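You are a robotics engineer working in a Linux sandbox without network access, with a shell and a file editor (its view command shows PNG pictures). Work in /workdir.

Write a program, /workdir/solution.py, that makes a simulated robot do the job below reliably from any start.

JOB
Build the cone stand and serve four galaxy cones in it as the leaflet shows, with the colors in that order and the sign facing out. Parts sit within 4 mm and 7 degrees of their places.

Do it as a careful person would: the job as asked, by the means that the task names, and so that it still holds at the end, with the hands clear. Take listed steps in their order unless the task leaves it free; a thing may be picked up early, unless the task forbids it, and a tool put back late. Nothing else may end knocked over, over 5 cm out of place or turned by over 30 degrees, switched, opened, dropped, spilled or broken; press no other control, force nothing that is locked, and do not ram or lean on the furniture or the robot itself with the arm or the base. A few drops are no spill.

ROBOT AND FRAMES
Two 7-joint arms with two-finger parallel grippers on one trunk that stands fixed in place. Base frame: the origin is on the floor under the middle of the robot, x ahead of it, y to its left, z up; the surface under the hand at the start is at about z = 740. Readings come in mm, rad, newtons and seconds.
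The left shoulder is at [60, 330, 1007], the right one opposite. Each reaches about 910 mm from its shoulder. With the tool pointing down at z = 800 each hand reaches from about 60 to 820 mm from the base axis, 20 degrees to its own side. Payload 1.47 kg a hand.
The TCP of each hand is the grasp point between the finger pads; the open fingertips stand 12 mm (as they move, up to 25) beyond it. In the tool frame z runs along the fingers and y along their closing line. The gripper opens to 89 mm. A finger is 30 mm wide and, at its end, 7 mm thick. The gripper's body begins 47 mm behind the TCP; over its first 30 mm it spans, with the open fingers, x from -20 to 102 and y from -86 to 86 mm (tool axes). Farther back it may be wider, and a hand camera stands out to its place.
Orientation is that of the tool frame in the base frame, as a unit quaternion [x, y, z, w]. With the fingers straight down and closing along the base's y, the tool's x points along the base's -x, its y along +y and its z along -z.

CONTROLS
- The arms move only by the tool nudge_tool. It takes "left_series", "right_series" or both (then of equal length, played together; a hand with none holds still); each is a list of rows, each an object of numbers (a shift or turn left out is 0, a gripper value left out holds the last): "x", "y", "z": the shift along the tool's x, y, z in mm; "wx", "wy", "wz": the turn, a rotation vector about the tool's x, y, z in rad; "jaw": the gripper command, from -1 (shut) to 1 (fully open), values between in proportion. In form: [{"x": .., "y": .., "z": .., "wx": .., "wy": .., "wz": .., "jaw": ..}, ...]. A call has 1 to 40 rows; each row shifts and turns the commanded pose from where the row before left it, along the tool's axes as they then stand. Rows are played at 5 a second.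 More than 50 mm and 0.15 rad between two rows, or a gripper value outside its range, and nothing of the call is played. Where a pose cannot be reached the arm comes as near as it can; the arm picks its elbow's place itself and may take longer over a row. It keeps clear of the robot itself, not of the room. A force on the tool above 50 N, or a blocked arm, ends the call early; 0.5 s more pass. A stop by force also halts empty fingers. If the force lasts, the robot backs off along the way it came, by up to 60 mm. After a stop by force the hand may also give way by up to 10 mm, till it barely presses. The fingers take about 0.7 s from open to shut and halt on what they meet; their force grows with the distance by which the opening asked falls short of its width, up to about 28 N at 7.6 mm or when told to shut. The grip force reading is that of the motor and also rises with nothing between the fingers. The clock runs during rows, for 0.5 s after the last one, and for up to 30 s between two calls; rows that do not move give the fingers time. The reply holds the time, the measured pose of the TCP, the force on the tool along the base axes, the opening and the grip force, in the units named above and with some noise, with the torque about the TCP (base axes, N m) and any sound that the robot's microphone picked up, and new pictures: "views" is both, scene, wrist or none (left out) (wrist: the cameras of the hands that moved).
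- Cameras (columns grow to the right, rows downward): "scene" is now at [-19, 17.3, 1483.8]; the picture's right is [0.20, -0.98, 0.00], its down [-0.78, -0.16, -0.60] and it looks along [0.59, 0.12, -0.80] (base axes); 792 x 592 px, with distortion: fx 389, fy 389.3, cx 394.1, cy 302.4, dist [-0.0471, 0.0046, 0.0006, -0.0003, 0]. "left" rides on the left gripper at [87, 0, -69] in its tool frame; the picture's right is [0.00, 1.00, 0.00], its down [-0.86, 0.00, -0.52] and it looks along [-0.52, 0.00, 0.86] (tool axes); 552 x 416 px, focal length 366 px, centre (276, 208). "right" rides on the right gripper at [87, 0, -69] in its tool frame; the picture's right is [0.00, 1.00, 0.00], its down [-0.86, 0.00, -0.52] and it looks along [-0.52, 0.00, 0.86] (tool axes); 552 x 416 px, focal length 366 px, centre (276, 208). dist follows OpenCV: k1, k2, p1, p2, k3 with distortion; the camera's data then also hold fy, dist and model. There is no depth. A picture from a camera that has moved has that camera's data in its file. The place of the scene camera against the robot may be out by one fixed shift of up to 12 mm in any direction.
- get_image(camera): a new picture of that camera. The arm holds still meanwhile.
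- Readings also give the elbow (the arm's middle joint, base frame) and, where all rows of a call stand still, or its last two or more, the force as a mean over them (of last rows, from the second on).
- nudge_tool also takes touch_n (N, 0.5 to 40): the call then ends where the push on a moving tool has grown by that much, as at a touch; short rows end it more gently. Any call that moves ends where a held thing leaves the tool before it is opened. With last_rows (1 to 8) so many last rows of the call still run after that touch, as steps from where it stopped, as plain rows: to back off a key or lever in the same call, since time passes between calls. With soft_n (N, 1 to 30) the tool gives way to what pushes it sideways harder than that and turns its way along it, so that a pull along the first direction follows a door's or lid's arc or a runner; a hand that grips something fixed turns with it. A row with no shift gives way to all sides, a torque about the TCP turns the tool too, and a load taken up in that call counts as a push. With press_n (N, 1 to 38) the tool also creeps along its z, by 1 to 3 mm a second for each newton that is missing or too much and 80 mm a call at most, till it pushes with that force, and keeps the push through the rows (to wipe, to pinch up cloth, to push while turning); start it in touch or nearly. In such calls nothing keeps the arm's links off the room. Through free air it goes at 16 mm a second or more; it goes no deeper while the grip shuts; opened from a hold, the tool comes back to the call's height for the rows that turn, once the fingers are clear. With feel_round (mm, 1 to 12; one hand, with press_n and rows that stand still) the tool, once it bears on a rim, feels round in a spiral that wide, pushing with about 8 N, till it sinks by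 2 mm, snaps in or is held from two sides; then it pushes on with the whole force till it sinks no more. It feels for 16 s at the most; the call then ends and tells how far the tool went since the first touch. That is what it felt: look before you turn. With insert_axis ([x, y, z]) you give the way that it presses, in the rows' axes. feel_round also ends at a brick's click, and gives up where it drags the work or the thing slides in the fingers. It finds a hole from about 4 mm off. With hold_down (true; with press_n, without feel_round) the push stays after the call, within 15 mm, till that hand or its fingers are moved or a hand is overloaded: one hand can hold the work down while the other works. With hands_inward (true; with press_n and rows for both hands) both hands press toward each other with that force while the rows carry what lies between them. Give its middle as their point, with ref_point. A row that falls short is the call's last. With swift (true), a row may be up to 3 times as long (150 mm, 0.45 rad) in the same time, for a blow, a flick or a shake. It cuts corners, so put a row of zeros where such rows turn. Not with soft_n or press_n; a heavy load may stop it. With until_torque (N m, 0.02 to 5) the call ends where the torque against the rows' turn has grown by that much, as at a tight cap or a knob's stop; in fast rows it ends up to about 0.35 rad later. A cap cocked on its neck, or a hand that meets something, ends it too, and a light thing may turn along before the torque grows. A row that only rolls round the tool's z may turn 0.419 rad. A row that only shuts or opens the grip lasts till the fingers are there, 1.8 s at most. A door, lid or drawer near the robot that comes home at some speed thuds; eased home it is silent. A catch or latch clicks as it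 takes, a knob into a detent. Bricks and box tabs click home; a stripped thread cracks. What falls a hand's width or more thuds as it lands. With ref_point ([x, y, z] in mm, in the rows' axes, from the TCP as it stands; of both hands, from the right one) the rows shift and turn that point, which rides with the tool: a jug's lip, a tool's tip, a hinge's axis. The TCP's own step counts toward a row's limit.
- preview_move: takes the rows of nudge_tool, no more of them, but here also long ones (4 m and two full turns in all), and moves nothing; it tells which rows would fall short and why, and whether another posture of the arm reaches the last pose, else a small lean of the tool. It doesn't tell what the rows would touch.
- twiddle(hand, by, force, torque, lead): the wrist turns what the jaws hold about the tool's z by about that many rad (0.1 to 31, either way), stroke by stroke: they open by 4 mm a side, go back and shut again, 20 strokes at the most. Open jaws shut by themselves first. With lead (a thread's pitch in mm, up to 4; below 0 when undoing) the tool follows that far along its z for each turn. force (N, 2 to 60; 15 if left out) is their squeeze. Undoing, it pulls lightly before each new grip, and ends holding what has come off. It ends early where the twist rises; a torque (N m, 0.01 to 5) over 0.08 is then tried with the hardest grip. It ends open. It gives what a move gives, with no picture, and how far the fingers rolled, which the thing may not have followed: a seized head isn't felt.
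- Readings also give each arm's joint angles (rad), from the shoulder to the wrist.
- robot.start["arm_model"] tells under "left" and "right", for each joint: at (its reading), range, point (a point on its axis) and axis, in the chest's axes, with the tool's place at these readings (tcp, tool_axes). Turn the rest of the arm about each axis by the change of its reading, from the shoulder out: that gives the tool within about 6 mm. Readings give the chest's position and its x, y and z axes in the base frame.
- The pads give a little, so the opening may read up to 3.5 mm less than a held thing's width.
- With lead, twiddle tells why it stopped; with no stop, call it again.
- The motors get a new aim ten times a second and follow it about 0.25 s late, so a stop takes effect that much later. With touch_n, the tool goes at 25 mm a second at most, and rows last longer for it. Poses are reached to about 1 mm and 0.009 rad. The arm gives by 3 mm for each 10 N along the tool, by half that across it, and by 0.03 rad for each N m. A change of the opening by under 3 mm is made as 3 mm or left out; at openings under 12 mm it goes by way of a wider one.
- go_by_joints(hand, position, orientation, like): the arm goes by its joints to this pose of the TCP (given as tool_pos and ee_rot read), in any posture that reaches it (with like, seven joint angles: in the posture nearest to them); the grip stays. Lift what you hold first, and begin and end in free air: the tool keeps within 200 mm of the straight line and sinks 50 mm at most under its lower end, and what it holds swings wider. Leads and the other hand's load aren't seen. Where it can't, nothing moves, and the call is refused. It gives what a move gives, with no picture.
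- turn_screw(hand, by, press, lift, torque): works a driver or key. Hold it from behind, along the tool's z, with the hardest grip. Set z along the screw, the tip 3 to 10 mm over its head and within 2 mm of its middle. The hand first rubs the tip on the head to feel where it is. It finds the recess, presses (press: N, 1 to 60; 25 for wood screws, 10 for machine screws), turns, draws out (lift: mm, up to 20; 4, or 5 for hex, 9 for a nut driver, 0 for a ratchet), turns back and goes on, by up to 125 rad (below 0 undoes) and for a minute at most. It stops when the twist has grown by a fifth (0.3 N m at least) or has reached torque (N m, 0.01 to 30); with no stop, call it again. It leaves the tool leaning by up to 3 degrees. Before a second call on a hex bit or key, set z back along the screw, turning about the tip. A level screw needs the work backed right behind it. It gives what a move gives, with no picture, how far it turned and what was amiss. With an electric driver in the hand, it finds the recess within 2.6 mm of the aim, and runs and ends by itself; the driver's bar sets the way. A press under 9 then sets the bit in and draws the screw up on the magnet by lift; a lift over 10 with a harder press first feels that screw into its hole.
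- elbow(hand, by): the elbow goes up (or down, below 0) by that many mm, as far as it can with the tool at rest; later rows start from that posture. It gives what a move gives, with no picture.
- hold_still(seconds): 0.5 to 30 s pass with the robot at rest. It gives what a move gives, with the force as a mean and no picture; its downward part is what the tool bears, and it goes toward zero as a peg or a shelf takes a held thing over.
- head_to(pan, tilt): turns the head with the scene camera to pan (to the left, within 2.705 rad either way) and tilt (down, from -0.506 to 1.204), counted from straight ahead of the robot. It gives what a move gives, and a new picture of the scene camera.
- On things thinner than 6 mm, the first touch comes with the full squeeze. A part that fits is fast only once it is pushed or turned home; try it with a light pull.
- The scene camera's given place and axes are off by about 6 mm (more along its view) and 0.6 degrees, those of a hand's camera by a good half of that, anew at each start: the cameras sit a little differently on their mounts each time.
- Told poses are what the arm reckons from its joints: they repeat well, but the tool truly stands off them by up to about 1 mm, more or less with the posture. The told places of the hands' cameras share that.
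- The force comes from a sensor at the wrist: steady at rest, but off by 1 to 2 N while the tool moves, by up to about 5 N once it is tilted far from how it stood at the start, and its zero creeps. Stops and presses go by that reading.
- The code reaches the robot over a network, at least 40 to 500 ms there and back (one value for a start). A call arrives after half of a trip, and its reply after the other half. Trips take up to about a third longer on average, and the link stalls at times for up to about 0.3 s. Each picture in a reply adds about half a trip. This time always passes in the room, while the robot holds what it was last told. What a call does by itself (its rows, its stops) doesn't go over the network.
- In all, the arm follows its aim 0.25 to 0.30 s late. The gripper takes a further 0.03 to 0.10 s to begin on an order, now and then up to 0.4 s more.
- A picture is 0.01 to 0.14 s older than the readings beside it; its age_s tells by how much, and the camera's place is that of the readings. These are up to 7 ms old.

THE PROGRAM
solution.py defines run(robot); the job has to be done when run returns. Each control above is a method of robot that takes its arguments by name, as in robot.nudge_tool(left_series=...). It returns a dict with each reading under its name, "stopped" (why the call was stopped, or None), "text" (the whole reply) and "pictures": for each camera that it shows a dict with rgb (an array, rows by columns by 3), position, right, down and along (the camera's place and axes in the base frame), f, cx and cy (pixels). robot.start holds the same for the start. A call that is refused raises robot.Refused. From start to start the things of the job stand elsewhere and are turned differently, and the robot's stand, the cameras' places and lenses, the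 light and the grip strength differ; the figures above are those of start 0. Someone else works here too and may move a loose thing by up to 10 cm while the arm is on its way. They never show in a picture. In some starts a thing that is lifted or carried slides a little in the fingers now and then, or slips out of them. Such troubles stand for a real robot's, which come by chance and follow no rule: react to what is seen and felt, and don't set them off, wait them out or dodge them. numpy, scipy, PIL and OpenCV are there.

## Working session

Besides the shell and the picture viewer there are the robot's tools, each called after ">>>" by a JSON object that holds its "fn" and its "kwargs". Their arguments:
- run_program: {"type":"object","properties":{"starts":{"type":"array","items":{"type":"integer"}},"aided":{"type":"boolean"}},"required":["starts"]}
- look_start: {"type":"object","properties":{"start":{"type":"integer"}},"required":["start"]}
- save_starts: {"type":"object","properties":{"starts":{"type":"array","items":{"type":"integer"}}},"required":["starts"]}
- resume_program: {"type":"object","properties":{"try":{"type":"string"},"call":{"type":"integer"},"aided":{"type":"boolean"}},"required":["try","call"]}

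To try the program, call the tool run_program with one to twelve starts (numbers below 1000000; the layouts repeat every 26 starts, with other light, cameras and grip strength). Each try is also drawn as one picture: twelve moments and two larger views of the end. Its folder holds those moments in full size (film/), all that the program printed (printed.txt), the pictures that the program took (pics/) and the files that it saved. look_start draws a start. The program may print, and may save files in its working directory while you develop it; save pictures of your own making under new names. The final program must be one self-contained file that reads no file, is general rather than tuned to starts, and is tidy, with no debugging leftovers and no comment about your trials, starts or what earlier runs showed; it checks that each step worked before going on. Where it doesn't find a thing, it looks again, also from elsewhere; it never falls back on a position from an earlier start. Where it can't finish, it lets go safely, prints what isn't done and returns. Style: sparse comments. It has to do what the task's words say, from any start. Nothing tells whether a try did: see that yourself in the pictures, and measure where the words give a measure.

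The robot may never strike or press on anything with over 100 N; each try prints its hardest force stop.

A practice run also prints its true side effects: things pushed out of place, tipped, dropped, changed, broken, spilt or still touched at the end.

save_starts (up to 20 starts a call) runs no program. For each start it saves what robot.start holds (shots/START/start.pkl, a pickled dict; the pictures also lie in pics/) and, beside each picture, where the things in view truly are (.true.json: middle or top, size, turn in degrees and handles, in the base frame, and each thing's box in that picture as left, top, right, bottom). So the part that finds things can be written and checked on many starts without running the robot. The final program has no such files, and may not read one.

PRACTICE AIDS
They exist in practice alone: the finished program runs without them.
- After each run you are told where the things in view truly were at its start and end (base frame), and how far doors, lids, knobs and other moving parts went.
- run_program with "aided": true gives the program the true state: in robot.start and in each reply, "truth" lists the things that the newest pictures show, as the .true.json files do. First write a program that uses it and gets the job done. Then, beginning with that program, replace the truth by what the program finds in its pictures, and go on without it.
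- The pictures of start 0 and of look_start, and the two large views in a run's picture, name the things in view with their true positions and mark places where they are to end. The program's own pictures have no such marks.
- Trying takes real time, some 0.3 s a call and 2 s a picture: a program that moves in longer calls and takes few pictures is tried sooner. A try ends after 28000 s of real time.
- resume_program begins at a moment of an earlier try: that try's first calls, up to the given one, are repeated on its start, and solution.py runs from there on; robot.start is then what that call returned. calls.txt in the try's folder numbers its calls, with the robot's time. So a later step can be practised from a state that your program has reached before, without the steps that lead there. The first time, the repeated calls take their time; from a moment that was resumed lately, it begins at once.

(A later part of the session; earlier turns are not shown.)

```bash
cd /workdir/dev; cat src/d_*.py src/e_*.py
```

```text
# ---------------------------------------------------------------- searching pictures

def resting(kind):
    """The ways in which a thing can rest, as poses over the origin."""
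    def spun(T, step, span=360):
        return turn("z", np.arange(0, span, step)) @ T

    level = shift(z=TABLE)
    return level @ np.concatenate({
        "base": lambda: [spun(shift(z=9), 5, 180)],
        "rail": lambda: [spun(shift(z=22), 4, 180)],
        "topping board": lambda: [spun(shift(20, -40), 5, 180)],
        "leaflet": lambda: [turn("z", np.arange(-30, 31, 3)) @ shift(-6)],
        "cone": lambda: [spun(shift(z=14) @ turn("y", 78.3), 15)],
        "pillar": lambda: [shift(z=np.array([42, 51])), spun(shift(z=12) @ turn("y", 90), 15, 180)],
        "ball": lambda: [shift(z=np.array([23, 31]))],
        "wafer": lambda: [spun(shift(z=z) @ turn("y", 90), 10, 180) for z in (7, 23)],
        "sign": lambda: [spun(shift(z=5) @ turn("x", -90), 10, 180)],
    }[kind]())


def surround(model, T, view):
    """Pixel places just outside the outline at each pose, with their weights."""
    if model.beside is not None:
        return view.project_poses(T, model.beside), 1 / len(model.beside)
    hull, ways = view.project_poses(T, model.hull), np.exp(2j * np.pi * np.arange(12) / 12).astype(np.complex64)
    outermost = np.stack([(hull * way.conj()).real.argmax(1) for way in ways], 1)
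    corners = np.take_along_axis(hull, outermost, 1) + ways * (5 * view.f[0] / distance(T, view.T) + 1)[:, None]
    sides = np.roll(corners, -1, 1) - corners
    lengths = np.tile(np.abs(sides), 3)
    return np.concatenate([corners + sides * t for t in (0.15, 0.5, 0.85)], 1), lengths / lengths.sum(1)[:, None]


def likeness(model, T, views, masks):
    """For each pose, how far the views show the thing's material inside its outline and none just outside."""
    sums = np.zeros((2, len(T), 2))
    for view, mask in zip(views, masks):
        votes = np.dstack([mask * np.clip(2 * view.cue(model.cue), -1, 1), mask])
        shown = np.flatnonzero(np.abs(view.project(T[:, :3, 3]) - view.centre).max(1) < 300 + model.radius)
        for part in np.split(shown, range(2000, len(shown), 2000)) if len(shown) else ():
            inside = view.project_poses(T[part], model.core), 1 / len(model.core)
            for i, (at, weight) in enumerate([inside, surround(model, T[part], view)]):
                seen = cv2.remap(votes, at.real.astype(np.float32), at.imag.astype(np.float32), cv2.INTER_NEAREST)
                sums[i, part] += np.stack([(seen[..., k] * weight).sum(1) for k in (0, 1)], 1)
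    return [0.6, -0.4] @ (sums[..., 0] / (sums[..., 1] + 0.2))


def striping(T, views, masks):
    """For each pose of a wafer, how plainly its winding stripe shows, from 0 to 1."""
    along = np.arange(-33, 33.1, 1.5)
    wave, plain, shown = np.exp(2j * np.pi * along / 12.4), 0, 0
    for view, mask in zip(views, masks):
        at = view.project_poses(T, np.outer(along, UP))
        light, free = [cv2.remap(np.ascontiguousarray(image), at.real.astype(np.float32), at.imag.astype(np.float32),
                                 cv2.INTER_LINEAR) for image in (view.tints[..., 2], mask)]
        swing = np.abs((light - light.mean(1)[:, None]) @ wave) * np.sqrt(2) / len(along)
        seen = (free.min(1) > 0.5) & (np.abs(at[:, -1] - at[:, 0]) > 30)
        plain, shown = plain + seen * swing ** 2 / (light.var(1) + 0.004), shown + seen
    return plain / (shown + 0.1)


def table_top(views):
    """Places on the table, 5 mm apart: those within the bounds of what has its colour."""
    xs, ys = np.arange(150, 1050, 5), np.arange(-560, 800, 5)
    spots, votes = grid(xs, ys, [0]), 0
    for view in views:
        uv = view.project(spots + TABLE * UP)
        alike = (np.abs(view.pick(view.tints, uv)) < [0.07, 0.12, 0.6]).all(1)
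        votes = votes + view.pick(view.free, uv) * (2 * alike - 1)
    top = cv2.morphologyEx(np.uint8(votes > 0).reshape(len(xs), -1), cv2.MORPH_OPEN, np.ones((7, 7)))
    areas = cv2.findContours(top, cv2.RETR_EXTERNAL, cv2.CHAIN_APPROX_SIMPLE)[0]
    j, i, width, depth = cv2.boundingRect(max(areas, key=cv2.contourArea))
    return grid(xs[i + 4:i + depth - 4], ys[j + 4:j + width - 4], [0])


def search(kind, views, ignored, count, spots):
    """The likeliest poses of a kind of thing at some places on the table, best first."""
    ways, model = resting(kind), MODELS[kind]
    masks = [view.without(ignored) for view in views]
    spots = spots[(spots % (5 if model.radius < 70 else 10) == 0).all(1)]
    poses = []
    for level in np.unique(ways[:, 2, 3].round()):
        uvs = [view.project(spots + [0, 0, level]) for view in views]
        seen = [view.pick(mask, uv) for view, mask, uv in zip(views, masks, uvs)]
        votes = sum(w * (view.pick(view.cue("stripes" if kind == "wafer" else model.cue), uv) > 0)
                    for view, w, uv in zip(views, seen, uvs))
        seeds = spots[votes > 0.3 * sum(seen)]
        poses.append((pose(p=seeds)[:, None] @ ways[ways[:, 2, 3].round() == level]).reshape(-1, 4, 4))
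    poses = np.concatenate(poses)
    if kind == "wafer":
        scores = np.concatenate([striping(part, views, masks)
                                 for part in np.split(poses, range(9000, len(poses), 9000))]) if len(poses) else []
    else:
        scores = likeness(model, poses, views, masks)
    found = []
    while len(found) < count and len(poses) and scores.max() > 0.2:
        found.append(Thing(kind, poses[scores.argmax()]))
        ends = np.array([[model.radius, 0, 0], [0, 0, model.radius]])[int(kind not in FLAT)]
        apart = np.linalg.norm((poses - found[-1].T)[:, :3] @ np.array([[*ends, 1], [*-ends, 1]]).T, axis=1).max(1)
        poses, scores = poses[apart > 0.45 * model.radius], scores[apart > 0.45 * model.radius]
    return found


def spread_of(thing, slack):
    """How far a fit may move a resting thing along and about its own axes."""
    if thing.kind in FIXTURES:
        return np.r_[slack, slack, 0.01, 0.01, 0.01, slack / 3]
    upward = np.abs(thing.T[2, :3]) > 0.7
    lean = {"ball": 14, "cone": 5, "wafer": 4, "sign": 3}.get(thing.kind, 1.5)
    turns = np.where(upward, slack / 2 if thing.kind in FLAT else 2 * slack, lean)
    return np.r_[np.where(upward, min(slack, 5), slack), turns[:2], turns[2] if thing.kind in FLAT else 1e-3]


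def tints_on(thing, points, views, others, cue=None):
    """What the views show at those of some points of a thing that aren't hidden: tints, or a cue's values."""
    points, seen = carry(thing.T, points), []
    for view in views:
        uv = view.project(points)
        shown = view.pick(view.free, uv) > 0
        if shown.any():
            shown[shown] = ~view.hidden(points[shown], others)
        seen.append(view.pick(view.cue(cue) if cue else view.tints, uv)[shown])
    return np.concatenate(seen)


def rate(guess, views, others, slack=6.0, riders=(), reaches=(10, 6, 4, 3, 2)):
    """Fits a guess. Returns the thing and a score from 0 to 1 for its edges and colour, or None if too little shows."""
    thing, share, count = fit(guess, views, spread_of(guess, slack), others, reaches, riders)
    if count < 40:
        return guess, None
    if thing.model.cue != "any":
        inside = tints_on(thing, thing.model.core, views, others, thing.model.cue) > 0
        share *= min(1, (inside.sum() + 1) / (0.7 * len(inside) + 1))
    if thing.kind == "wafer" and abs(thing.axis[2]) < 0.7:
        share *= min(1, 3 * striping(thing.T[None], views, [view.free for view in views])[0])
    return thing, share


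def score_of(rated):
    return rated[1] or 0.0


def name_colours(tints):
    """Gives each tint the name of a ball's colour, none twice. Also returns how far off they are in all."""
    misses = np.linalg.norm(np.array(tints)[:, None, :2] - list(COLOURS.values()), axis=2)
    rows, columns = linear_sum_assignment(misses)
    return [list(COLOURS)[column] for column in columns], misses[rows, columns].sum()


# ---------------------------------------------------------------- the arms

class Linkage:
    """One arm's kinematics."""

    STRETCH, WRIST_BACK, WRIST_SIDE = 647.5, 247.0, 76.0

    def __init__(self, start, side):
        model, chest = start["arm_model"][side], pose(np.transpose(start["chest axes"]), start["chest position"])
        self.zero, self.low, self.high = np.array(model["at"]), *(np.array(model["range"]).T + [[0.06], [-0.06]])
        self.low[3], self.low[5], self.high[5], self.high[6] = 0.5, -0.9, 2.3, 2.6
        self.points, self.axes = carry(chest, model["point"]), unit(model["axis"]) @ chest[:3, :3].T
        self.tool = chest @ pose(Rotation.from_matrix(np.transpose(model["tool_axes"])).as_matrix(), model["tcp"])
        self.cross = np.array([np.cross(np.eye(3), axis) for axis in self.axes])
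        self.shoulder = np.r_[self.points[0, :2], self.points[1, 2]]

    def forward(self, q):
        """The tool's poses, and a point on and the direction of each joint's axis."""
        d = (np.atleast_2d(q) - self.zero)[:, :, None, None]
        turns = np.eye(3) + np.sin(d) * self.cross + (1 - np.cos(d)) * (self.cross @ self.cross)
        R, t, points, axes = np.tile(np.eye(3), (len(d), 1, 1)), 0, [], []
        for j in range(7):
            points.append(R @ self.points[j] + t)
            axes.append(R @ self.axes[j])
            R = R @ turns[:, j]
            t = points[-1] - R @ self.points[j]
        return pose(R, t) @ self.tool, np.stack(points, 1), np.stack(axes, 1)

    def spare(self, T):
        """How much farther the arm could stretch at these poses."""
        z = T[..., :3, 2]
        d = T[..., :3, 3] - self.WRIST_BACK * z - self.shoulder
        along = (d * z).sum(-1)
        return self.STRETCH - np.hypot(along, np.linalg.norm(d - along[..., None] * z, axis=-1) - self.WRIST_SIDE)

    def solve(self, T, seed=None):
        """Joint angles for the poses with the elbow up, and whether they reach them."""
        T = T.reshape(-1, 4, 4)
        if seed is None:
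            q = np.tile([0, 0.3, 0, 1.4, 0, 1.2, 0], (len(T), 1))
            q[:, 0] = np.radians(heading(T[:, :3, 3] - self.WRIST_BACK * T[:, :3, 2] - self.shoulder))
            q[:, 0] *= np.sign(self.axes[0, 2])
        else:
            q = np.array(np.broadcast_to(seed, (len(T), 7)))
        for i in range(24):
            now, points, axes = self.forward(q)
            if i == 0:
                x = T[:, :3, 0]
                q[:, 6] += np.arctan2((np.cross(now[:, :3, 0], x) * axes[:, 6]).sum(1), (now[:, :3, 0] * x).sum(1))
                continue
            spin = Rotation.from_matrix(T[:, :3, :3] @ np.swapaxes(now[:, :3, :3], 1, 2)).as_rotvec()
            miss = np.c_[T[:, :3, 3] - now[:, :3, 3], 250 * spin]
            size = np.linalg.norm(miss, axis=1)
            Jt = np.concatenate([np.cross(axes, now[:, None, :3, 3] - points), 250 * axes], 2)
            J = np.swapaxes(Jt, 1, 2)
            ease = -q * [0, 0, 0.3, 0, 0.05, 0, 0] * (i < 15)
            wanted = miss * np.minimum(1, 120 / (size[:, None] + 1e-9)) - (J @ ease[..., None])[..., 0]
            damping = np.eye(6) * (20 + 15 * size[:, None, None])
            q = q + ease + (Jt @ np.linalg.solve(J @ Jt + damping, wanted[..., None]))[..., 0]
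            q[:, :6] = np.clip(q[:, :6], self.low[:6], self.high[:6])
        q[:, 6] = (q[:, 6] + np.pi) % (2 * np.pi) - np.pi
        return q, (size < 1.0) & (np.abs(q[:, 6]) < self.high[6])

    def balls(self, q):
        """Centres and radii of balls that fill the arm from the gripper to the elbow."""
        T, points, axes = self.forward(q)
        tool, z, hinge = T[:, :3, 3], T[:, :3, 2], axes[:, 5]
        neck = tool - self.WRIST_BACK * z
        wrist = points[:, 5] - hinge * ((points[:, 5] - neck) * hinge).sum(1)[:, None]
        elbow = points[:, 3] - axes[:, 3] * ((points[:, 3] - points[:, 2]) * axes[:, 3]).sum(1)[:, None]
        forearm = axes[:, 4] * np.sign((axes[:, 4] * (elbow - wrist)).sum(1))[:, None]
        balls = ([(tool - back * z, 41) for back in (175, 215, 255)] + [((neck + wrist) / 2, 43)]
                 + [(wrist + side * hinge, 43) for side in (-28, 28)] + [(wrist + 50 * forearm + 22 * hinge, 48)]
                 + [(wrist + along * forearm, 52) for along in range(100, 301, 50)] + [(elbow, 70)])
        return np.stack([centre for centre, _ in balls], 1), np.array([radius for _, radius in balls])

    def room(self, q, things):
        centres, radii = self.balls(q)
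        return (clearance(centres, things, 90.0) - radii).min(1)


def between(A, B, step=10.0, degrees=5.0):
    """Poses along the straight way from A to B, without A."""
    d = Rotation.from_matrix(A[:3, :3].T @ B[:3, :3]).as_rotvec()
    count = int(max(1, np.ceil(distance(A, B) / step), np.ceil(np.degrees(np.linalg.norm(d)) / degrees)))
    t = np.arange(1, count + 1)[:, None] / count
    return pose(A[:3, :3] @ Rotation.from_rotvec(d * t).as_matrix(), A[:3, 3] + (B - A)[:3, 3] * t)


class Arm(Linkage):
    def __init__(self, robot, side, readings):
        super().__init__(robot.start, side)
        self.robot, self.side, self.readings = robot, side, readings
        self.mount, self.asked, self.load, self.load_view = np.eye(4), OPEN, None, None

    def read(self, name):
        return np.array(self.readings[f"{self.side}_{name}"], float)

    @property
    def T(self):
        return pose(Rotation.from_quat(self.read("ee_rot")).as_matrix(), self.read("tool_pos"))

    @property
    def q(self):
        return self.read("joint angles")

    @property
    def gap(self):
        return float(self.read("finger_gap"))

    def call(self, control, **arguments):
        """Runs a control and returns why it was stopped, if it was."""
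        try:
            reply = getattr(self.robot, control)(**arguments)
        except self.robot.Refused as refusal:
            raise Trouble(f"{control} was refused: {refusal}")
        self.readings.update(reply)
        if self.load and self.gap < self.asked + 0.8:
            lost, self.load = self.load, None
            raise Trouble(f"the {lost} is no longer in the {self.side} hand")
        return reply["stopped"]

    def play(self, rows, **options):
        for i in range(0, len(rows), 40):
            stopped = self.call("nudge_tool", **{f"{self.side}_series": rows[i:i + 40]}, **options)
            if stopped:
                return stopped

    def follow(self, poses, **options):
        steps = [untwist(inverse(a) @ b) for a, b in zip([self.T, *poses], poses)]
        return self.play([dict(zip(("x", "y", "z", "wx", "wy", "wz"), step.tolist())) for step in steps], **options)

    def slide(self, T, step=10.0, **options):
        return self.follow(between(self.T, T, step, min(step / 2, 7)), **options)

    def reach(self, T, step=10.0, rough=False, **options):
        """A straight move that ends within a fraction of a millimetre, unless it may be rough."""
        for _ in range(1 if rough else 3):
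            if distance(self.T, T) < 0.35 and np.linalg.norm(untwist(inverse(self.T) @ T)[3:]) < 0.005:
                break
            stopped = self.slide(T, step, **options)
            if stopped:
                raise Trouble(f"the {self.side} hand was stopped: {stopped}")
        if distance(self.T, T) > (8 if rough else 2.5):
            raise Trouble(f"the {self.side} hand fell short by {distance(self.T, T):.0f} mm")

    @property
    def carried(self):
        """The load at its place in the room."""
        return self.load.at(self.T @ self.load.T)

    def open_to(self, gap):
        self.asked = gap
        self.play([{"jaw": float(np.clip(2 * gap / OPEN - 1, -1, 1))}, {}, {}])

    def look(self):
        self.call("hold_still", seconds=0.5)
        return View(self.robot.get_image(camera=self.side)["pictures"][self.side], self.mount, self.side, self.gap)

    def path_room(self, q, things, gap, load):
        """The room round the hand, the arm and the load at each of these postures."""
        T = self.forward(q)[0]
        room = np.minimum(hand_room(T, gap, things), self.room(q, things) + 10)
        if load is not None:
            room = np.minimum(room, clearance(carry(T @ load.T, load.model.shell), things).min(1))
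        return room

    def raised(self, q, level, pull, gap, load):
        """The posture with the tool turned as in q, but with hand and load above a level and nearer to the shoulder."""
        T = self.forward(q)[0][0]
        points = hand_skin(gap) if load is None else np.vstack([hand_skin(gap), carry(load.T, load.model.shell)])
        rise, inward = max(0, level - carry(T, points)[:, 2].min()), unit((self.shoulder - T[:3, 3]) * [1, 1, 0])
        for extra in range(0, 200, 10):
            high = moved(T, UP * rise + inward * (pull + extra))
            if self.spare(high) > min(self.spare(T), 15) - 1:
                break
        return self.solve(high, q)[0][0]

    def route(self, start, goal, things, gap, load):
        """Postures along a clear way from one posture to another, or None."""
        for level, pull in [(855, 0), (900, 0), (900, 70), (970, 0), (970, 90), (1040, 0), (1040, 120), (0, 0)]:
            corners = [start, *[self.raised(q, level, pull, gap, load) for q in (start, goal)], goal]
            path = np.vstack([start] + [np.linspace(a, b, 2 + int(np.abs(b - a) @ [30, 30, 24, 24, 12, 12, 6]))[1:]
                                        for a, b in zip(corners, corners[1:])])
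            room, T = self.path_room(path, things, gap, load), self.forward(path)[0]
            needed = np.minimum(room[0] + distance(T, T[0]) / 10, room[-1] + distance(T, T[-1]) / 10) - 2
            if (room >= np.minimum(needed, 14)).all():
                return path
        return None

    def travel(self, choices, things):
        """Takes the hand to the first of some poses to which there is a clear way."""
        for T in np.reshape(choices, (-1, 4, 4)):
            goal, reached = self.solve(T)
            path = self.route(self.q, goal[0], things, self.gap, self.load) if reached[0] else None
            if path is not None:
                break
        else:
            raise NoWay(f"there is no clear way for the {self.side} hand")
        poses = self.forward(path)[0]
        poses, rows = [*(poses @ inverse(poses[0]) @ self.T)[1:-1], T], [self.T]
        for here, after in zip(poses, [*poses[1:], None]):
            if after is None or len(between(rows[-1], after, 36, 7.5)) > 1:
                rows.extend(between(rows[-1], here, 36, 7.5))
        stopped = self.follow(rows[1:])
        if stopped:
            raise Trouble(f"the {self.side} hand was stopped: {stopped}")
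        sag = self.balls(goal)[0][0, -1, 2] - self.balls(self.q)[0][0, -1, 2]
        if sag > 25:
            self.call("elbow", hand=self.side, by=float(sag))
        if distance(self.T, T) > 3:
            self.reach(T)

    def swing(self, T):
        """Goes by the joints to a pose high above the table, in the usual posture."""
        self.call("go_by_joints", hand=self.side, position=T[:3, 3].tolist(), like=self.solve(T)[0][0].tolist(),
                  orientation=Rotation.from_matrix(T[:3, :3]).as_quat().tolist())
```

```bash
cd /workdir/dev; cat src/f_*.py src/g_*.py
```

```text
# ---------------------------------------------------------------- grips

LEAST_PLAY, HOVER = 6.0, 24.0
LOOKS = (100.0, 45.0)
# How far a part goes into its seat.
DEPTH = {"sign": 10, "pillar": 9, "rail": 9, "cone": 86, "ball": 9, "wafer": 26}


def pinches(contacts, pitches, depths, best_pitch, offsets=(0,), sides=(np.eye(4),)):
    """Poses of the fingertips in a thing's frame, with their costs. The fingers come down its z axis, pitched about
    their closing line, and pass a contact (x, z, cost) by a depth."""
    return [(side @ shift(x, 0, z) @ turn("y", -pitch) @ turn("x", 180) @ shift(offset, 0, depth),
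             cost + abs(pitch - best_pitch) / 30 + (depths[0] - depth) / 3 + abs(offset) / 8)
            for side, (x, z, cost), pitch, depth, offset in itertools.product(sides, contacts, pitches, depths, offsets)]


class Grips:
    """The ways to hold a kind of thing: the tool's pose in the thing's frame, the width held and a cost. Slight grips
    serve only to bring a thing nearer. spins are the turns that leave the thing as it is, and play is how much wider
    the fingers open to take it."""

    def __init__(self, kind, play, spin, firm, slight=()):
        thing, rows = Thing(kind, np.eye(4)), []
        skin = np.vstack([solid.skin(2.0) for solid in thing.model.solids])
        for i, (tip, cost) in enumerate([*firm, *slight]):
            points = carry(inverse(tip), skin)
            between_pads = points[(np.abs(points[:, 0]) < 15) & (np.abs(points[:, 2] + 20) < 18.5)]
            width = 2 * np.abs(between_pads[:, 1]).max(initial=0)
            T = tip @ shift(z=-fingertip(width))
            if width and thing.gap(carry(T, hand_skin(width + 5))).min() > 0:
                rows.append((T, width, cost, i < len(firm)))
        self.T, self.width, self.cost, self.firm = map(np.array, zip(*rows))
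        self.play, self.spins = play, turn("z", np.arange(0, 360, spin))


GRIPS = {
    "sign": Grips("sign", 36, 360, pinches([(0, 15, 0), (-26, 15, 1), (26, 15, 1)], range(-60, 61, 15), (9,), 0,
                                           sides=turn("z", [0, 180]))),
    "pillar": Grips("pillar", 20, 10, pinches([(0, 27, 0)], range(-60, 91, 15), (11, 6), 0)),
    "rail": Grips("rail", 16, 180, pinches([(0, 0, 0)], range(-30, 31, 15), (9, 2), 0)),
    "cone": Grips("cone", 14, 5, pinches([(0, 53, 0)], range(-135, 136, 15), (11, 6), 0),
                  pinches([(0, 54, 5)], range(-160, 161, 10), (3, 0, -3), 0, (0, 9))
                  + pinches([(0, 25, 3), (0, 0, 4)], range(-150, 151, 15), (8, 4), 0)),
    "ball": Grips("ball", 16, 5, pinches([(0, -11, 0)], range(-60, 61, 10), (7,), 20, (0, 9)),
                  pinches([(0, -8, 3)], range(35, 61, 5), (4, 1, -2), 20, (0, 6, 11))),
    "wafer": Grips("wafer", 18, 10, pinches([(0, 25, 0)], range(-60, 91, 15), (10, 4), 0)),
}


def squeezed(kind, width):
    """The opening to ask for. Cones and wafers would break under the full squeeze."""
    return {"cone": width - 5.3, "wafer": 8}.get(kind, 0)


def takings(part):
    """The turns under which a grip can be taken, with their costs: rods have two ends, and the sign tips in its
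    holder."""
    spins = GRIPS[part.kind].spins
    if part.kind in TWO_ENDED:
        spins = np.concatenate([spins, turn("x", 180) @ spins])
    if part.kind == "sign":
        leans = np.arange(-18, 19, 2)
        return shift(z=-22) @ turn("x", leans) @ shift(z=22), np.abs(leans) / 2
    return spins, np.zeros(len(spins))


def laid(kind):
    """The poses in which a thing may be let go over the origin, with their costs. A cone tips over from its tip."""
    tilts = {"cone": [(78.3, 0), (62, 15), (45, 30)], "pillar": [(0, 0), (90, 0)], "wafer": [(90, 0), (0, 15)]}
    ways = [(turn("z", azimuth) @ turn("y", tilt), cost) for tilt, cost in tilts.get(kind, [(0, 0)])
            for azimuth in range(0, 360, 45 if tilt or kind in FLAT else 360)]
    return [(moved(T, UP * (TABLE - carry(T, MODELS[kind].skin)[:, 2].min())), cost) for T, cost in ways]


def strain(arm, T):
    """A cost for stretching the arm to each pose."""
    spare = arm.spare(T)
    return np.where((spare > 0) & (T[..., 2, 2] < 0.1), 6 / (2 + np.abs(spare) / 4), np.inf)


def cramp(room):
    """A cost for having so little room round the hand."""
    return np.where(room > 0.7, np.maximum(10 - room, 0) ** 2 / 14, np.inf)


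def over_table(poses, gaps):
    """How far the hand stays above the table, for rows of poses with one opening to a row."""
    corners = np.swapaxes(hand_skin(gaps)[:, HAND_CORNERS], 1, 2)
    return (poses[..., 2, :3] @ corners - SKIN_MARGIN[HAND_CORNERS]).min(-1) + poses[..., 2, 3] - TABLE


def awkwardness(arm, poses, widths, play, things, rise=0.0):
    """A cost for having the hand at each pose, coming or going along its fingers, and holding its width at that
    rise above it. Infinite where that can't be done."""
    widths = np.broadcast_to(widths, len(poses))
    cost = np.maximum(strain(arm, poses), strain(arm, moved(poses, UP * rise)))
    room = np.where(cost < np.inf, np.minimum(over_table(poses[:, None], widths + play)[:, 0], 10), 0)
    checks = [(play, back, 0) for back in (0, 20, *LOOKS)] + [(0, 0, up) for up in (0, *np.arange(rise, 10, -35))]
    for wider, back, up in checks:
        live = room > 0.7
        if live.any():
            at = moved(poses[live], UP * up) @ shift(z=-back)
            room[live] = np.minimum(room[live], hand_room(at, widths[live] + wider, things, 10))
    cost += cramp(room)
    T = poses[cost < np.inf]
    if len(T):
        q, reached = arm.solve(np.concatenate([T, T @ shift(z=-LOOKS[0]), moved(T, UP * max(rise, 20))]))
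        links = np.where(reached, arm.room(q, things), 0).reshape(3, -1).min(0)
        ease = np.maximum(15 - links, 0) / 5 + 0.12 * (q[:len(T), [2, 4, 6]] ** 2).sum(1)
        cost[cost < np.inf] += np.where(links > 0, ease, np.inf)
    return cost


def putting(arm, kind, goal, hold, width, things, rise):
    """The tool's poses that put a held thing at a goal, best first, and their costs."""
    spins = GRIPS[kind].spins
    poses = goal @ spins[::1 + len(spins) // 37] @ hold
    cost = awkwardness(arm, poses, width, 8, things, rise)
    order = np.argsort(cost)[:np.sum(cost < np.inf)]
    return poses[order], cost[order]


def way_out(arm, T, part, width, things):
    """Two poses that take a gripped part from where it rests up into free air, or None."""
    upright = abs(part.axis[2]) > 0.94
    if upright:
        firsts = [part.axis * np.sign(part.axis[2]) * (DEPTH[part.kind] + 6)]
    else:
        firsts = [UP * 12] + [d for length in (15, 30, 50) for d in ring(length, 4, 12)]
    inward = unit((arm.shoulder - T[:3, 3]) * [1, 1, 0])
    points = carry(part.T, part.model.shell)
    least = np.minimum(clearance(points, things), 3) - 1.2
    for first, second in itertools.product(firsts, (UP * 50, UP * 50 + inward * 15, UP * 45 + inward * 40)):
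        offsets = np.vstack([np.linspace(0 * first, first, 8)[1:], np.linspace(first, first + second, 14)[1:]])
        poses = moved(T, offsets)
        if (arm.spare(poses).min() > -1 and (clearance(points + offsets[7 * upright:, None], things) > least).all()
                and hand_room(poses, width, things).min() > 0.3):
            return poses[[6, -1]]
    return None


Taking = collections.namedtuple("Taking", "cost arm part hold width spin")


def best_taking(arms, part, things, seat=None, limit=np.inf):
    """A good way to take a part and, if a seat is given, to put it there. None if there is none below the limit."""
    grips, (spins, fuss), best = GRIPS[part.kind], takings(part), None
    usable = grips.firm | (seat is None)
    holds, widths = grips.T[usable], grips.width[usable]
    poses = part.T @ spins @ holds[:, None]
    own = grips.cost[usable, None] + fuss + part.doubts(poses)
    least = own + cramp(over_table(poses, widths + LEAST_PLAY))
    for arm in sorted(arms, key=lambda arm: np.linalg.norm(arm.shoulder - part.p)):
        bounds, seating = least + strain(arm, poses), {}
        order = np.argsort(bounds, axis=None)[:np.sum(bounds < np.inf)]
        for batch in np.split(order, range(150, len(order), 150)):
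            grip, spin = np.unravel_index(batch[bounds.flat[batch] < limit - 2.5], bounds.shape)
            if not len(grip):
                break
            cost = own[grip, spin] + awkwardness(arm, poses[grip, spin], widths[grip], LEAST_PLAY, things)
            for _ in range(30):
                i = cost.argmin()
                g, held = grip[i], part.at(part.T @ spins[spin[i]])
                if cost[i] >= limit:
                    break
                if seat is not None and g not in seating:
                    ways = putting(arm, part.kind, seat, holds[g], widths[g], things, DEPTH[part.kind] + HOVER)
                    seating[g] = ways[1].min(initial=np.inf)
                total = cost[i] + seating.get(g, 0)
                if total >= limit:
                    cost[grip == g] = np.inf
                elif way_out(arm, held.T @ holds[g], held, widths[g], things) is not None:
                    best, limit = Taking(total, arm, part, holds[g], widths[g], spins[spin[i]]), total
                cost[i] = np.inf
    return best


def viewpoints(arm, target, things, reach, count, tilts=(0, 20, 40)):
    """Tool poses from which the camera sees a thing well, as unlike each other as may be."""
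    ways = grid(np.arange(0, 360, 45), tilts, np.arange(0, 360, 45))
    cameras = (pose(p=target.p) @ turn("z", ways[:, 0]) @ turn("y", -ways[:, 1]) @ turn("x", 180)
               @ turn("z", ways[:, 2]) @ shift(0, 0.08 * reach, -reach))
    T = cameras @ inverse(CAMERA)
    cost = awkwardness(arm, T, OPEN, 0, things) + ways[:, 1] / 40
    points, others = carry(target.T, target.model.core[:16]), [thing for thing in things if thing is not target]
    good = np.flatnonzero(cost < 4)
    if not len(good):
        return []
    T, eyes = T[good], cameras[good, :3, 3]
    rays = points[:, None] + unit(eyes[:, None] - points)[:, :, None] * np.arange(12, 150, 5.0)[:, None]
    cost, chosen = cost[good] + 8 * (clearance(rays, others, 2.0) < 0).any(2).mean(1), []
    for _ in range(count):
        unlike = [np.minimum(angle(T[:, :3, 0], other[:3, 0]) / 35, 2.5) * (target.kind == "base")
                  + np.minimum(angle((other @ CAMERA)[:3, 3] - target.p, eyes - target.p), 35) / 10 for other in chosen]
        chosen.append(T[(cost - np.min(unlike or [0], 0)).argmin()])
    return chosen
# ---------------------------------------------------------------- the table

def pointing(x, y, z, azimuth=0, tilt=0):
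    """The tool pointing down, or tilted outward, with its camera toward the azimuth."""
    return shift(x, y, z) @ turn("z", azimuth) @ turn("y", -tilt) @ turn("x", 180)


def looking_down(x, y, azimuth):
    return shift(x, y, TABLE + 430) @ turn("z", azimuth - 90) @ turn("x", 180) @ inverse(CAMERA)


PARKED = {"left": pointing(260, 640, 1100, 60), "right": pointing(260, -640, 1100, -60)}
SWEEP = {"left": [(380, 540, 15), (580, 660, 15), (800, 620, 10), (800, 430, 0), (620, 400, 0), (640, 170, 0),
                  (380, 250, 0)],
         "right": [(400, -330, 0), (600, -340, 0), (810, -300, 0), (780, -130, 10), (610, -50, 15), (380, -40, 15)]}
COUNTS = {"leaflet": 1, "base": 1, "rail": 1, "cone board": 1, "topping board": 1, "sign": 1, "wafer": 4, "ball": 4,
          "cone": 4, "pillar": 2}
# Where the parts go on the base, in the leaflet's order.
SEATS = {"sign": [shift(0, SLOT_Y, 25)], "pillar": [shift(x, ROW_Y, 42) for x in PILLAR_X],
         "rail": [shift(0, ROW_Y, 79)],
         **{kind: [shift(x, ROW_Y, z) for x in CONE_X] for kind, z in [("cone", 56.5), ("ball", 127.5), ("wafer", 162.5)]}}
PLACES = [(kind, slot) for kind in SEATS for slot in range(len(SEATS[kind]))]
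# A seat holds its part closely, and a part that isn't home stands at least 9 mm too high, at one end or all over.
LEEWAY = {"rail": (4, 1.1), "wafer": (9, 12)}
STANDS_ON = {"rail": "pillar", "ball": "cone", "wafer": "ball"}
HOLDERS = {"sign": ("topping board", [shift(146, -15, 32) @ turn("z", -90)]),
           "wafer": ("topping board", [shift(x, -48, 43.5) for x in WAFER_X]),
           "pillar": ("topping board", [shift(x, -48, 51) for x in BLOCK_X]),
           "cone": ("cone board", [shift(x, 50, 63) for x in RACK_X])}
FLIP = turn("z", 180)
SURE = 0.5


class Table:
    """What is known of the things on the table, and the looking that keeps it true."""

    def __init__(self, robot):
        readings = dict(robot.start)
        self.robot, self.arms = robot, [Arm(robot, side, readings) for side in HANDS]
        self.things, self.maybe, self.top, self.order = [], [], None, None

    def all(self, *kinds):
        return [thing for thing in self.things if thing.kind in kinds]

    def the(self, kind):
        return self.all(kind)[0]

    def but(self, *things):
        return [thing for thing in self.things if thing not in things]

    def missing(self):
        return [kind for kind, count in COUNTS.items() if len(self.all(kind)) < count]

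    def seat(self, kind, slot):
        return self.the("base").T @ SEATS[kind][slot]

    def sitter(self, kind, slot, leeway=None):
        """The part that sits on a seat, if one does."""
        seat, (within, degrees) = self.seat(kind, slot), leeway or LEEWAY.get(kind, (5.5, 10))
        for part in self.all(kind):
            lean = angle(part.axis, seat[:3, 2])
            lean = min(lean, 180 - lean) if kind in TWO_ENDED else lean
            if kind == "sign":
                lean = max(lean, angle(part.T[:3, 0], seat[:3, 0]))
            if distance(part.T, seat) < within and lean < degrees and part.colour in (None, self.order[slot]):
                return part
        return None

    def open_seats(self):
        return [(kind, slot) for kind, slot in PLACES if not self.sitter(kind, slot)]

    def covered(self):
        """The parts that bear another one, which hides them."""
        if not self.order:
            return []
        return [self.sitter(STANDS_ON[kind], slot) for kind, slot in PLACES + [("rail", 1)]
                if kind in ("rail", "ball") and self.sitter(kind, slot % len(SEATS[kind]))]

    def use(self, arm):
        """Takes the other hand out of the way."""
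        for other in self.arms:
            if other is not arm and distance(other.T, PARKED[other.side]) > 20:
                other.travel(PARKED[other.side], self.things)
        return arm

    def look_from(self, arm, poses):
        self.use(arm).open_to(OPEN)
        views = []
        for T in poses:
            with contextlib.suppress(NoWay):
                arm.travel(T, self.things)
                views.append(arm.look())
        return views

    def look_at(self, target, reach, count):
        """Views of a thing or a place with the hand that is nearer to it."""
        arm = min(self.arms, key=lambda arm: np.linalg.norm(arm.shoulder - target.p))
        return self.look_from(arm, viewpoints(arm, target, self.things, reach, count))

    def sweep(self, aside=(0, 0, 0)):
        return [view for arm in self.arms
                for view in self.look_from(arm, [looking_down(*spot) for spot in np.add(SWEEP[arm.side], aside)])]

    def survey(self):
        """Looks the whole table over, and measures each hand camera's place against the base."""
        for arm in self.arms:
            arm.swing(PARKED[arm.side])
        scene = View(self.robot.get_image(camera="scene")["pictures"]["scene"], np.eye(4))
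        views = self.sweep()
        self.top = table_top(views)
        self.things = search("leaflet", [scene] + views, [], 1, self.top[self.top[:, 0] > 600])
        base = search("base", views, self.things, 1, self.top)[0]
        base = max((rate(guess, views, self.things) for guess in (base, base.at(base.T @ FLIP))), key=score_of)[0]
        self.things.append(base)
        for arm in self.arms[::-1]:
            views += self.look_from(arm, viewpoints(arm, base, self.things, 340, 4, (10, 25, 40)))
            own = [view for view in views if view.side == arm.side]
            arm.mount, base.T = calibrate(base, own)
            for view in own:
                view.remount(arm.mount)
        self.take_stock(views)
        self.read_leaflet(views)

    def read_leaflet(self, views):
        """The order of the colours in the leaflet's view from above, from left to right as seen from the sign."""
        leaflet = self.the("leaflet")
        readings = []
        for dx, dy in grid(range(-12, 13, 3), range(-9, 10, 3)):
            dots = [tints_on(leaflet, carry(PAGE, ring(6, 1, 8, x + dx, 52 + dy)), views, []) for x in LEAFLET_DOTS]
            if all(len(dot) for dot in dots):
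                readings.append(name_colours([np.median(dot, 0) for dot in dots]))
        note("leaflet", *min(readings, key=lambda reading: reading[1]))
        self.order = min(readings, key=lambda reading: reading[1])[0]

    def guesses(self, kind, views):
        """Where a thing of this kind may be: in its holder, on its seat, or wherever the colours suggest."""
        if kind == "cone board":
            under = [frame(UP, rail.T[:3, 0], [*rail.p[:2], TABLE]) for rail in self.all("rail")]
            return [Thing(kind, T @ way @ shift(y=52)) for T in under for way in (np.eye(4), FLIP)]
        holder, places = HOLDERS.get(kind, (None, []))
        poses = [board.T @ place for board in self.all(holder) for place in places]
        poses += [base.T @ seat for base in self.all("base") for seat in SEATS.get(kind, [])]
        masked = {"ball": ["sign"], "cone": ["ball", "cone board", "rail"], "topping board": ["ball"], "leaflet": [],
                  "base": [], "rail": ["base"], "wafer": ["sign", "cone"]}.get(kind, ["base", "rail", "sign", "wafer", "ball", "cone"])
        lacking = COUNTS[kind] - len(self.all(kind))
        ways = {"base": [np.eye(4), FLIP], "rail": [shift(x) for x in (0, -68, 68)],
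                "topping board": [way @ shift(x) for way in (np.eye(4), shift(-20, 40) @ FLIP @ shift(20, -40))
                                  for x in range(-32, 33, 16)]}.get(kind, [np.eye(4)])
        count = 1 if kind in FLAT else 4 + 5 * lacking
        found = search(kind, views, self.all("leaflet", kind, *masked), count, self.top)
        return [Thing(kind, T) for T in poses] + [thing.at(thing.T @ way) for thing in found for way in ways]

    def riders(self, thing):
        """What is fixed to a thing, and helps to tell its pose."""
        if thing.kind == "topping board":
            return [Thing(kind, thing.T @ place) for kind in ("sign", "wafer") for place in HOLDERS[kind][1]
                    if all(distance(part.T, thing.T @ place) < 10 for part in self.all(kind)[:1])]
        return []

    def seek(self, kind, views):
        """Adds the things of a kind that the views show and that aren't known yet."""
        rated = [rate(guess, views, self.things, riders=self.riders(guess)) for guess in self.guesses(kind, views)]
        for thing, score in sorted(rated, key=score_of, reverse=True):
            inside = carry(thing.T, thing.model.core)
            clash = [other for other in self.all(kind, *SOLID) if np.mean(other.gap(inside) < -1) > 0.15]
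            if len(self.all(kind)) < COUNTS[kind] and score and (kind in FLAT or not clash):
                note("seek", thing, score)
                if score > SURE:
                    self.things.append(thing)
                elif score > SURE / 2:
                    self.maybe.append(thing)

    def account(self, views):
        """Brings what is known into line with the views."""
        self.maybe = []
        for thing in self.but(*self.covered()):
            found, score = rate(thing, views, self.but(thing), 3.0)
            note("check", thing, found, score)
            if score is not None and score < 0.7 * SURE:
                self.things.remove(thing)
            elif score_of((found, score)) > SURE:
                thing.T = found.T
        for kind in self.missing():
            self.seek(kind, views)
        balls = self.all("ball")
        tints = [np.median(tints_on(ball, ball.model.core, views, self.but(ball)), 0) if ball.colour is None
                 else [*COLOURS[ball.colour], 0] for ball in balls]
        for ball, name in zip(balls, name_colours(tints)[0] if balls else ()):
            ball.colour = name

    def take_stock(self, views):
        """Accounts for every thing. What the views don't show is looked for from near by, and all over the table."""
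        def closer():
            return [view for thing in self.maybe[:3] for view in self.look_at(thing, 260, 2)]

        for more in (list, closer, self.sweep, closer, lambda: self.sweep((-70, -60, 30)), closer):
            extra = more()
            if extra or more is list:
                views = views + extra
                self.account(views)
            if not self.missing():
                return
        raise Stuck(f"a {self.missing()[0]} could not be found")
```

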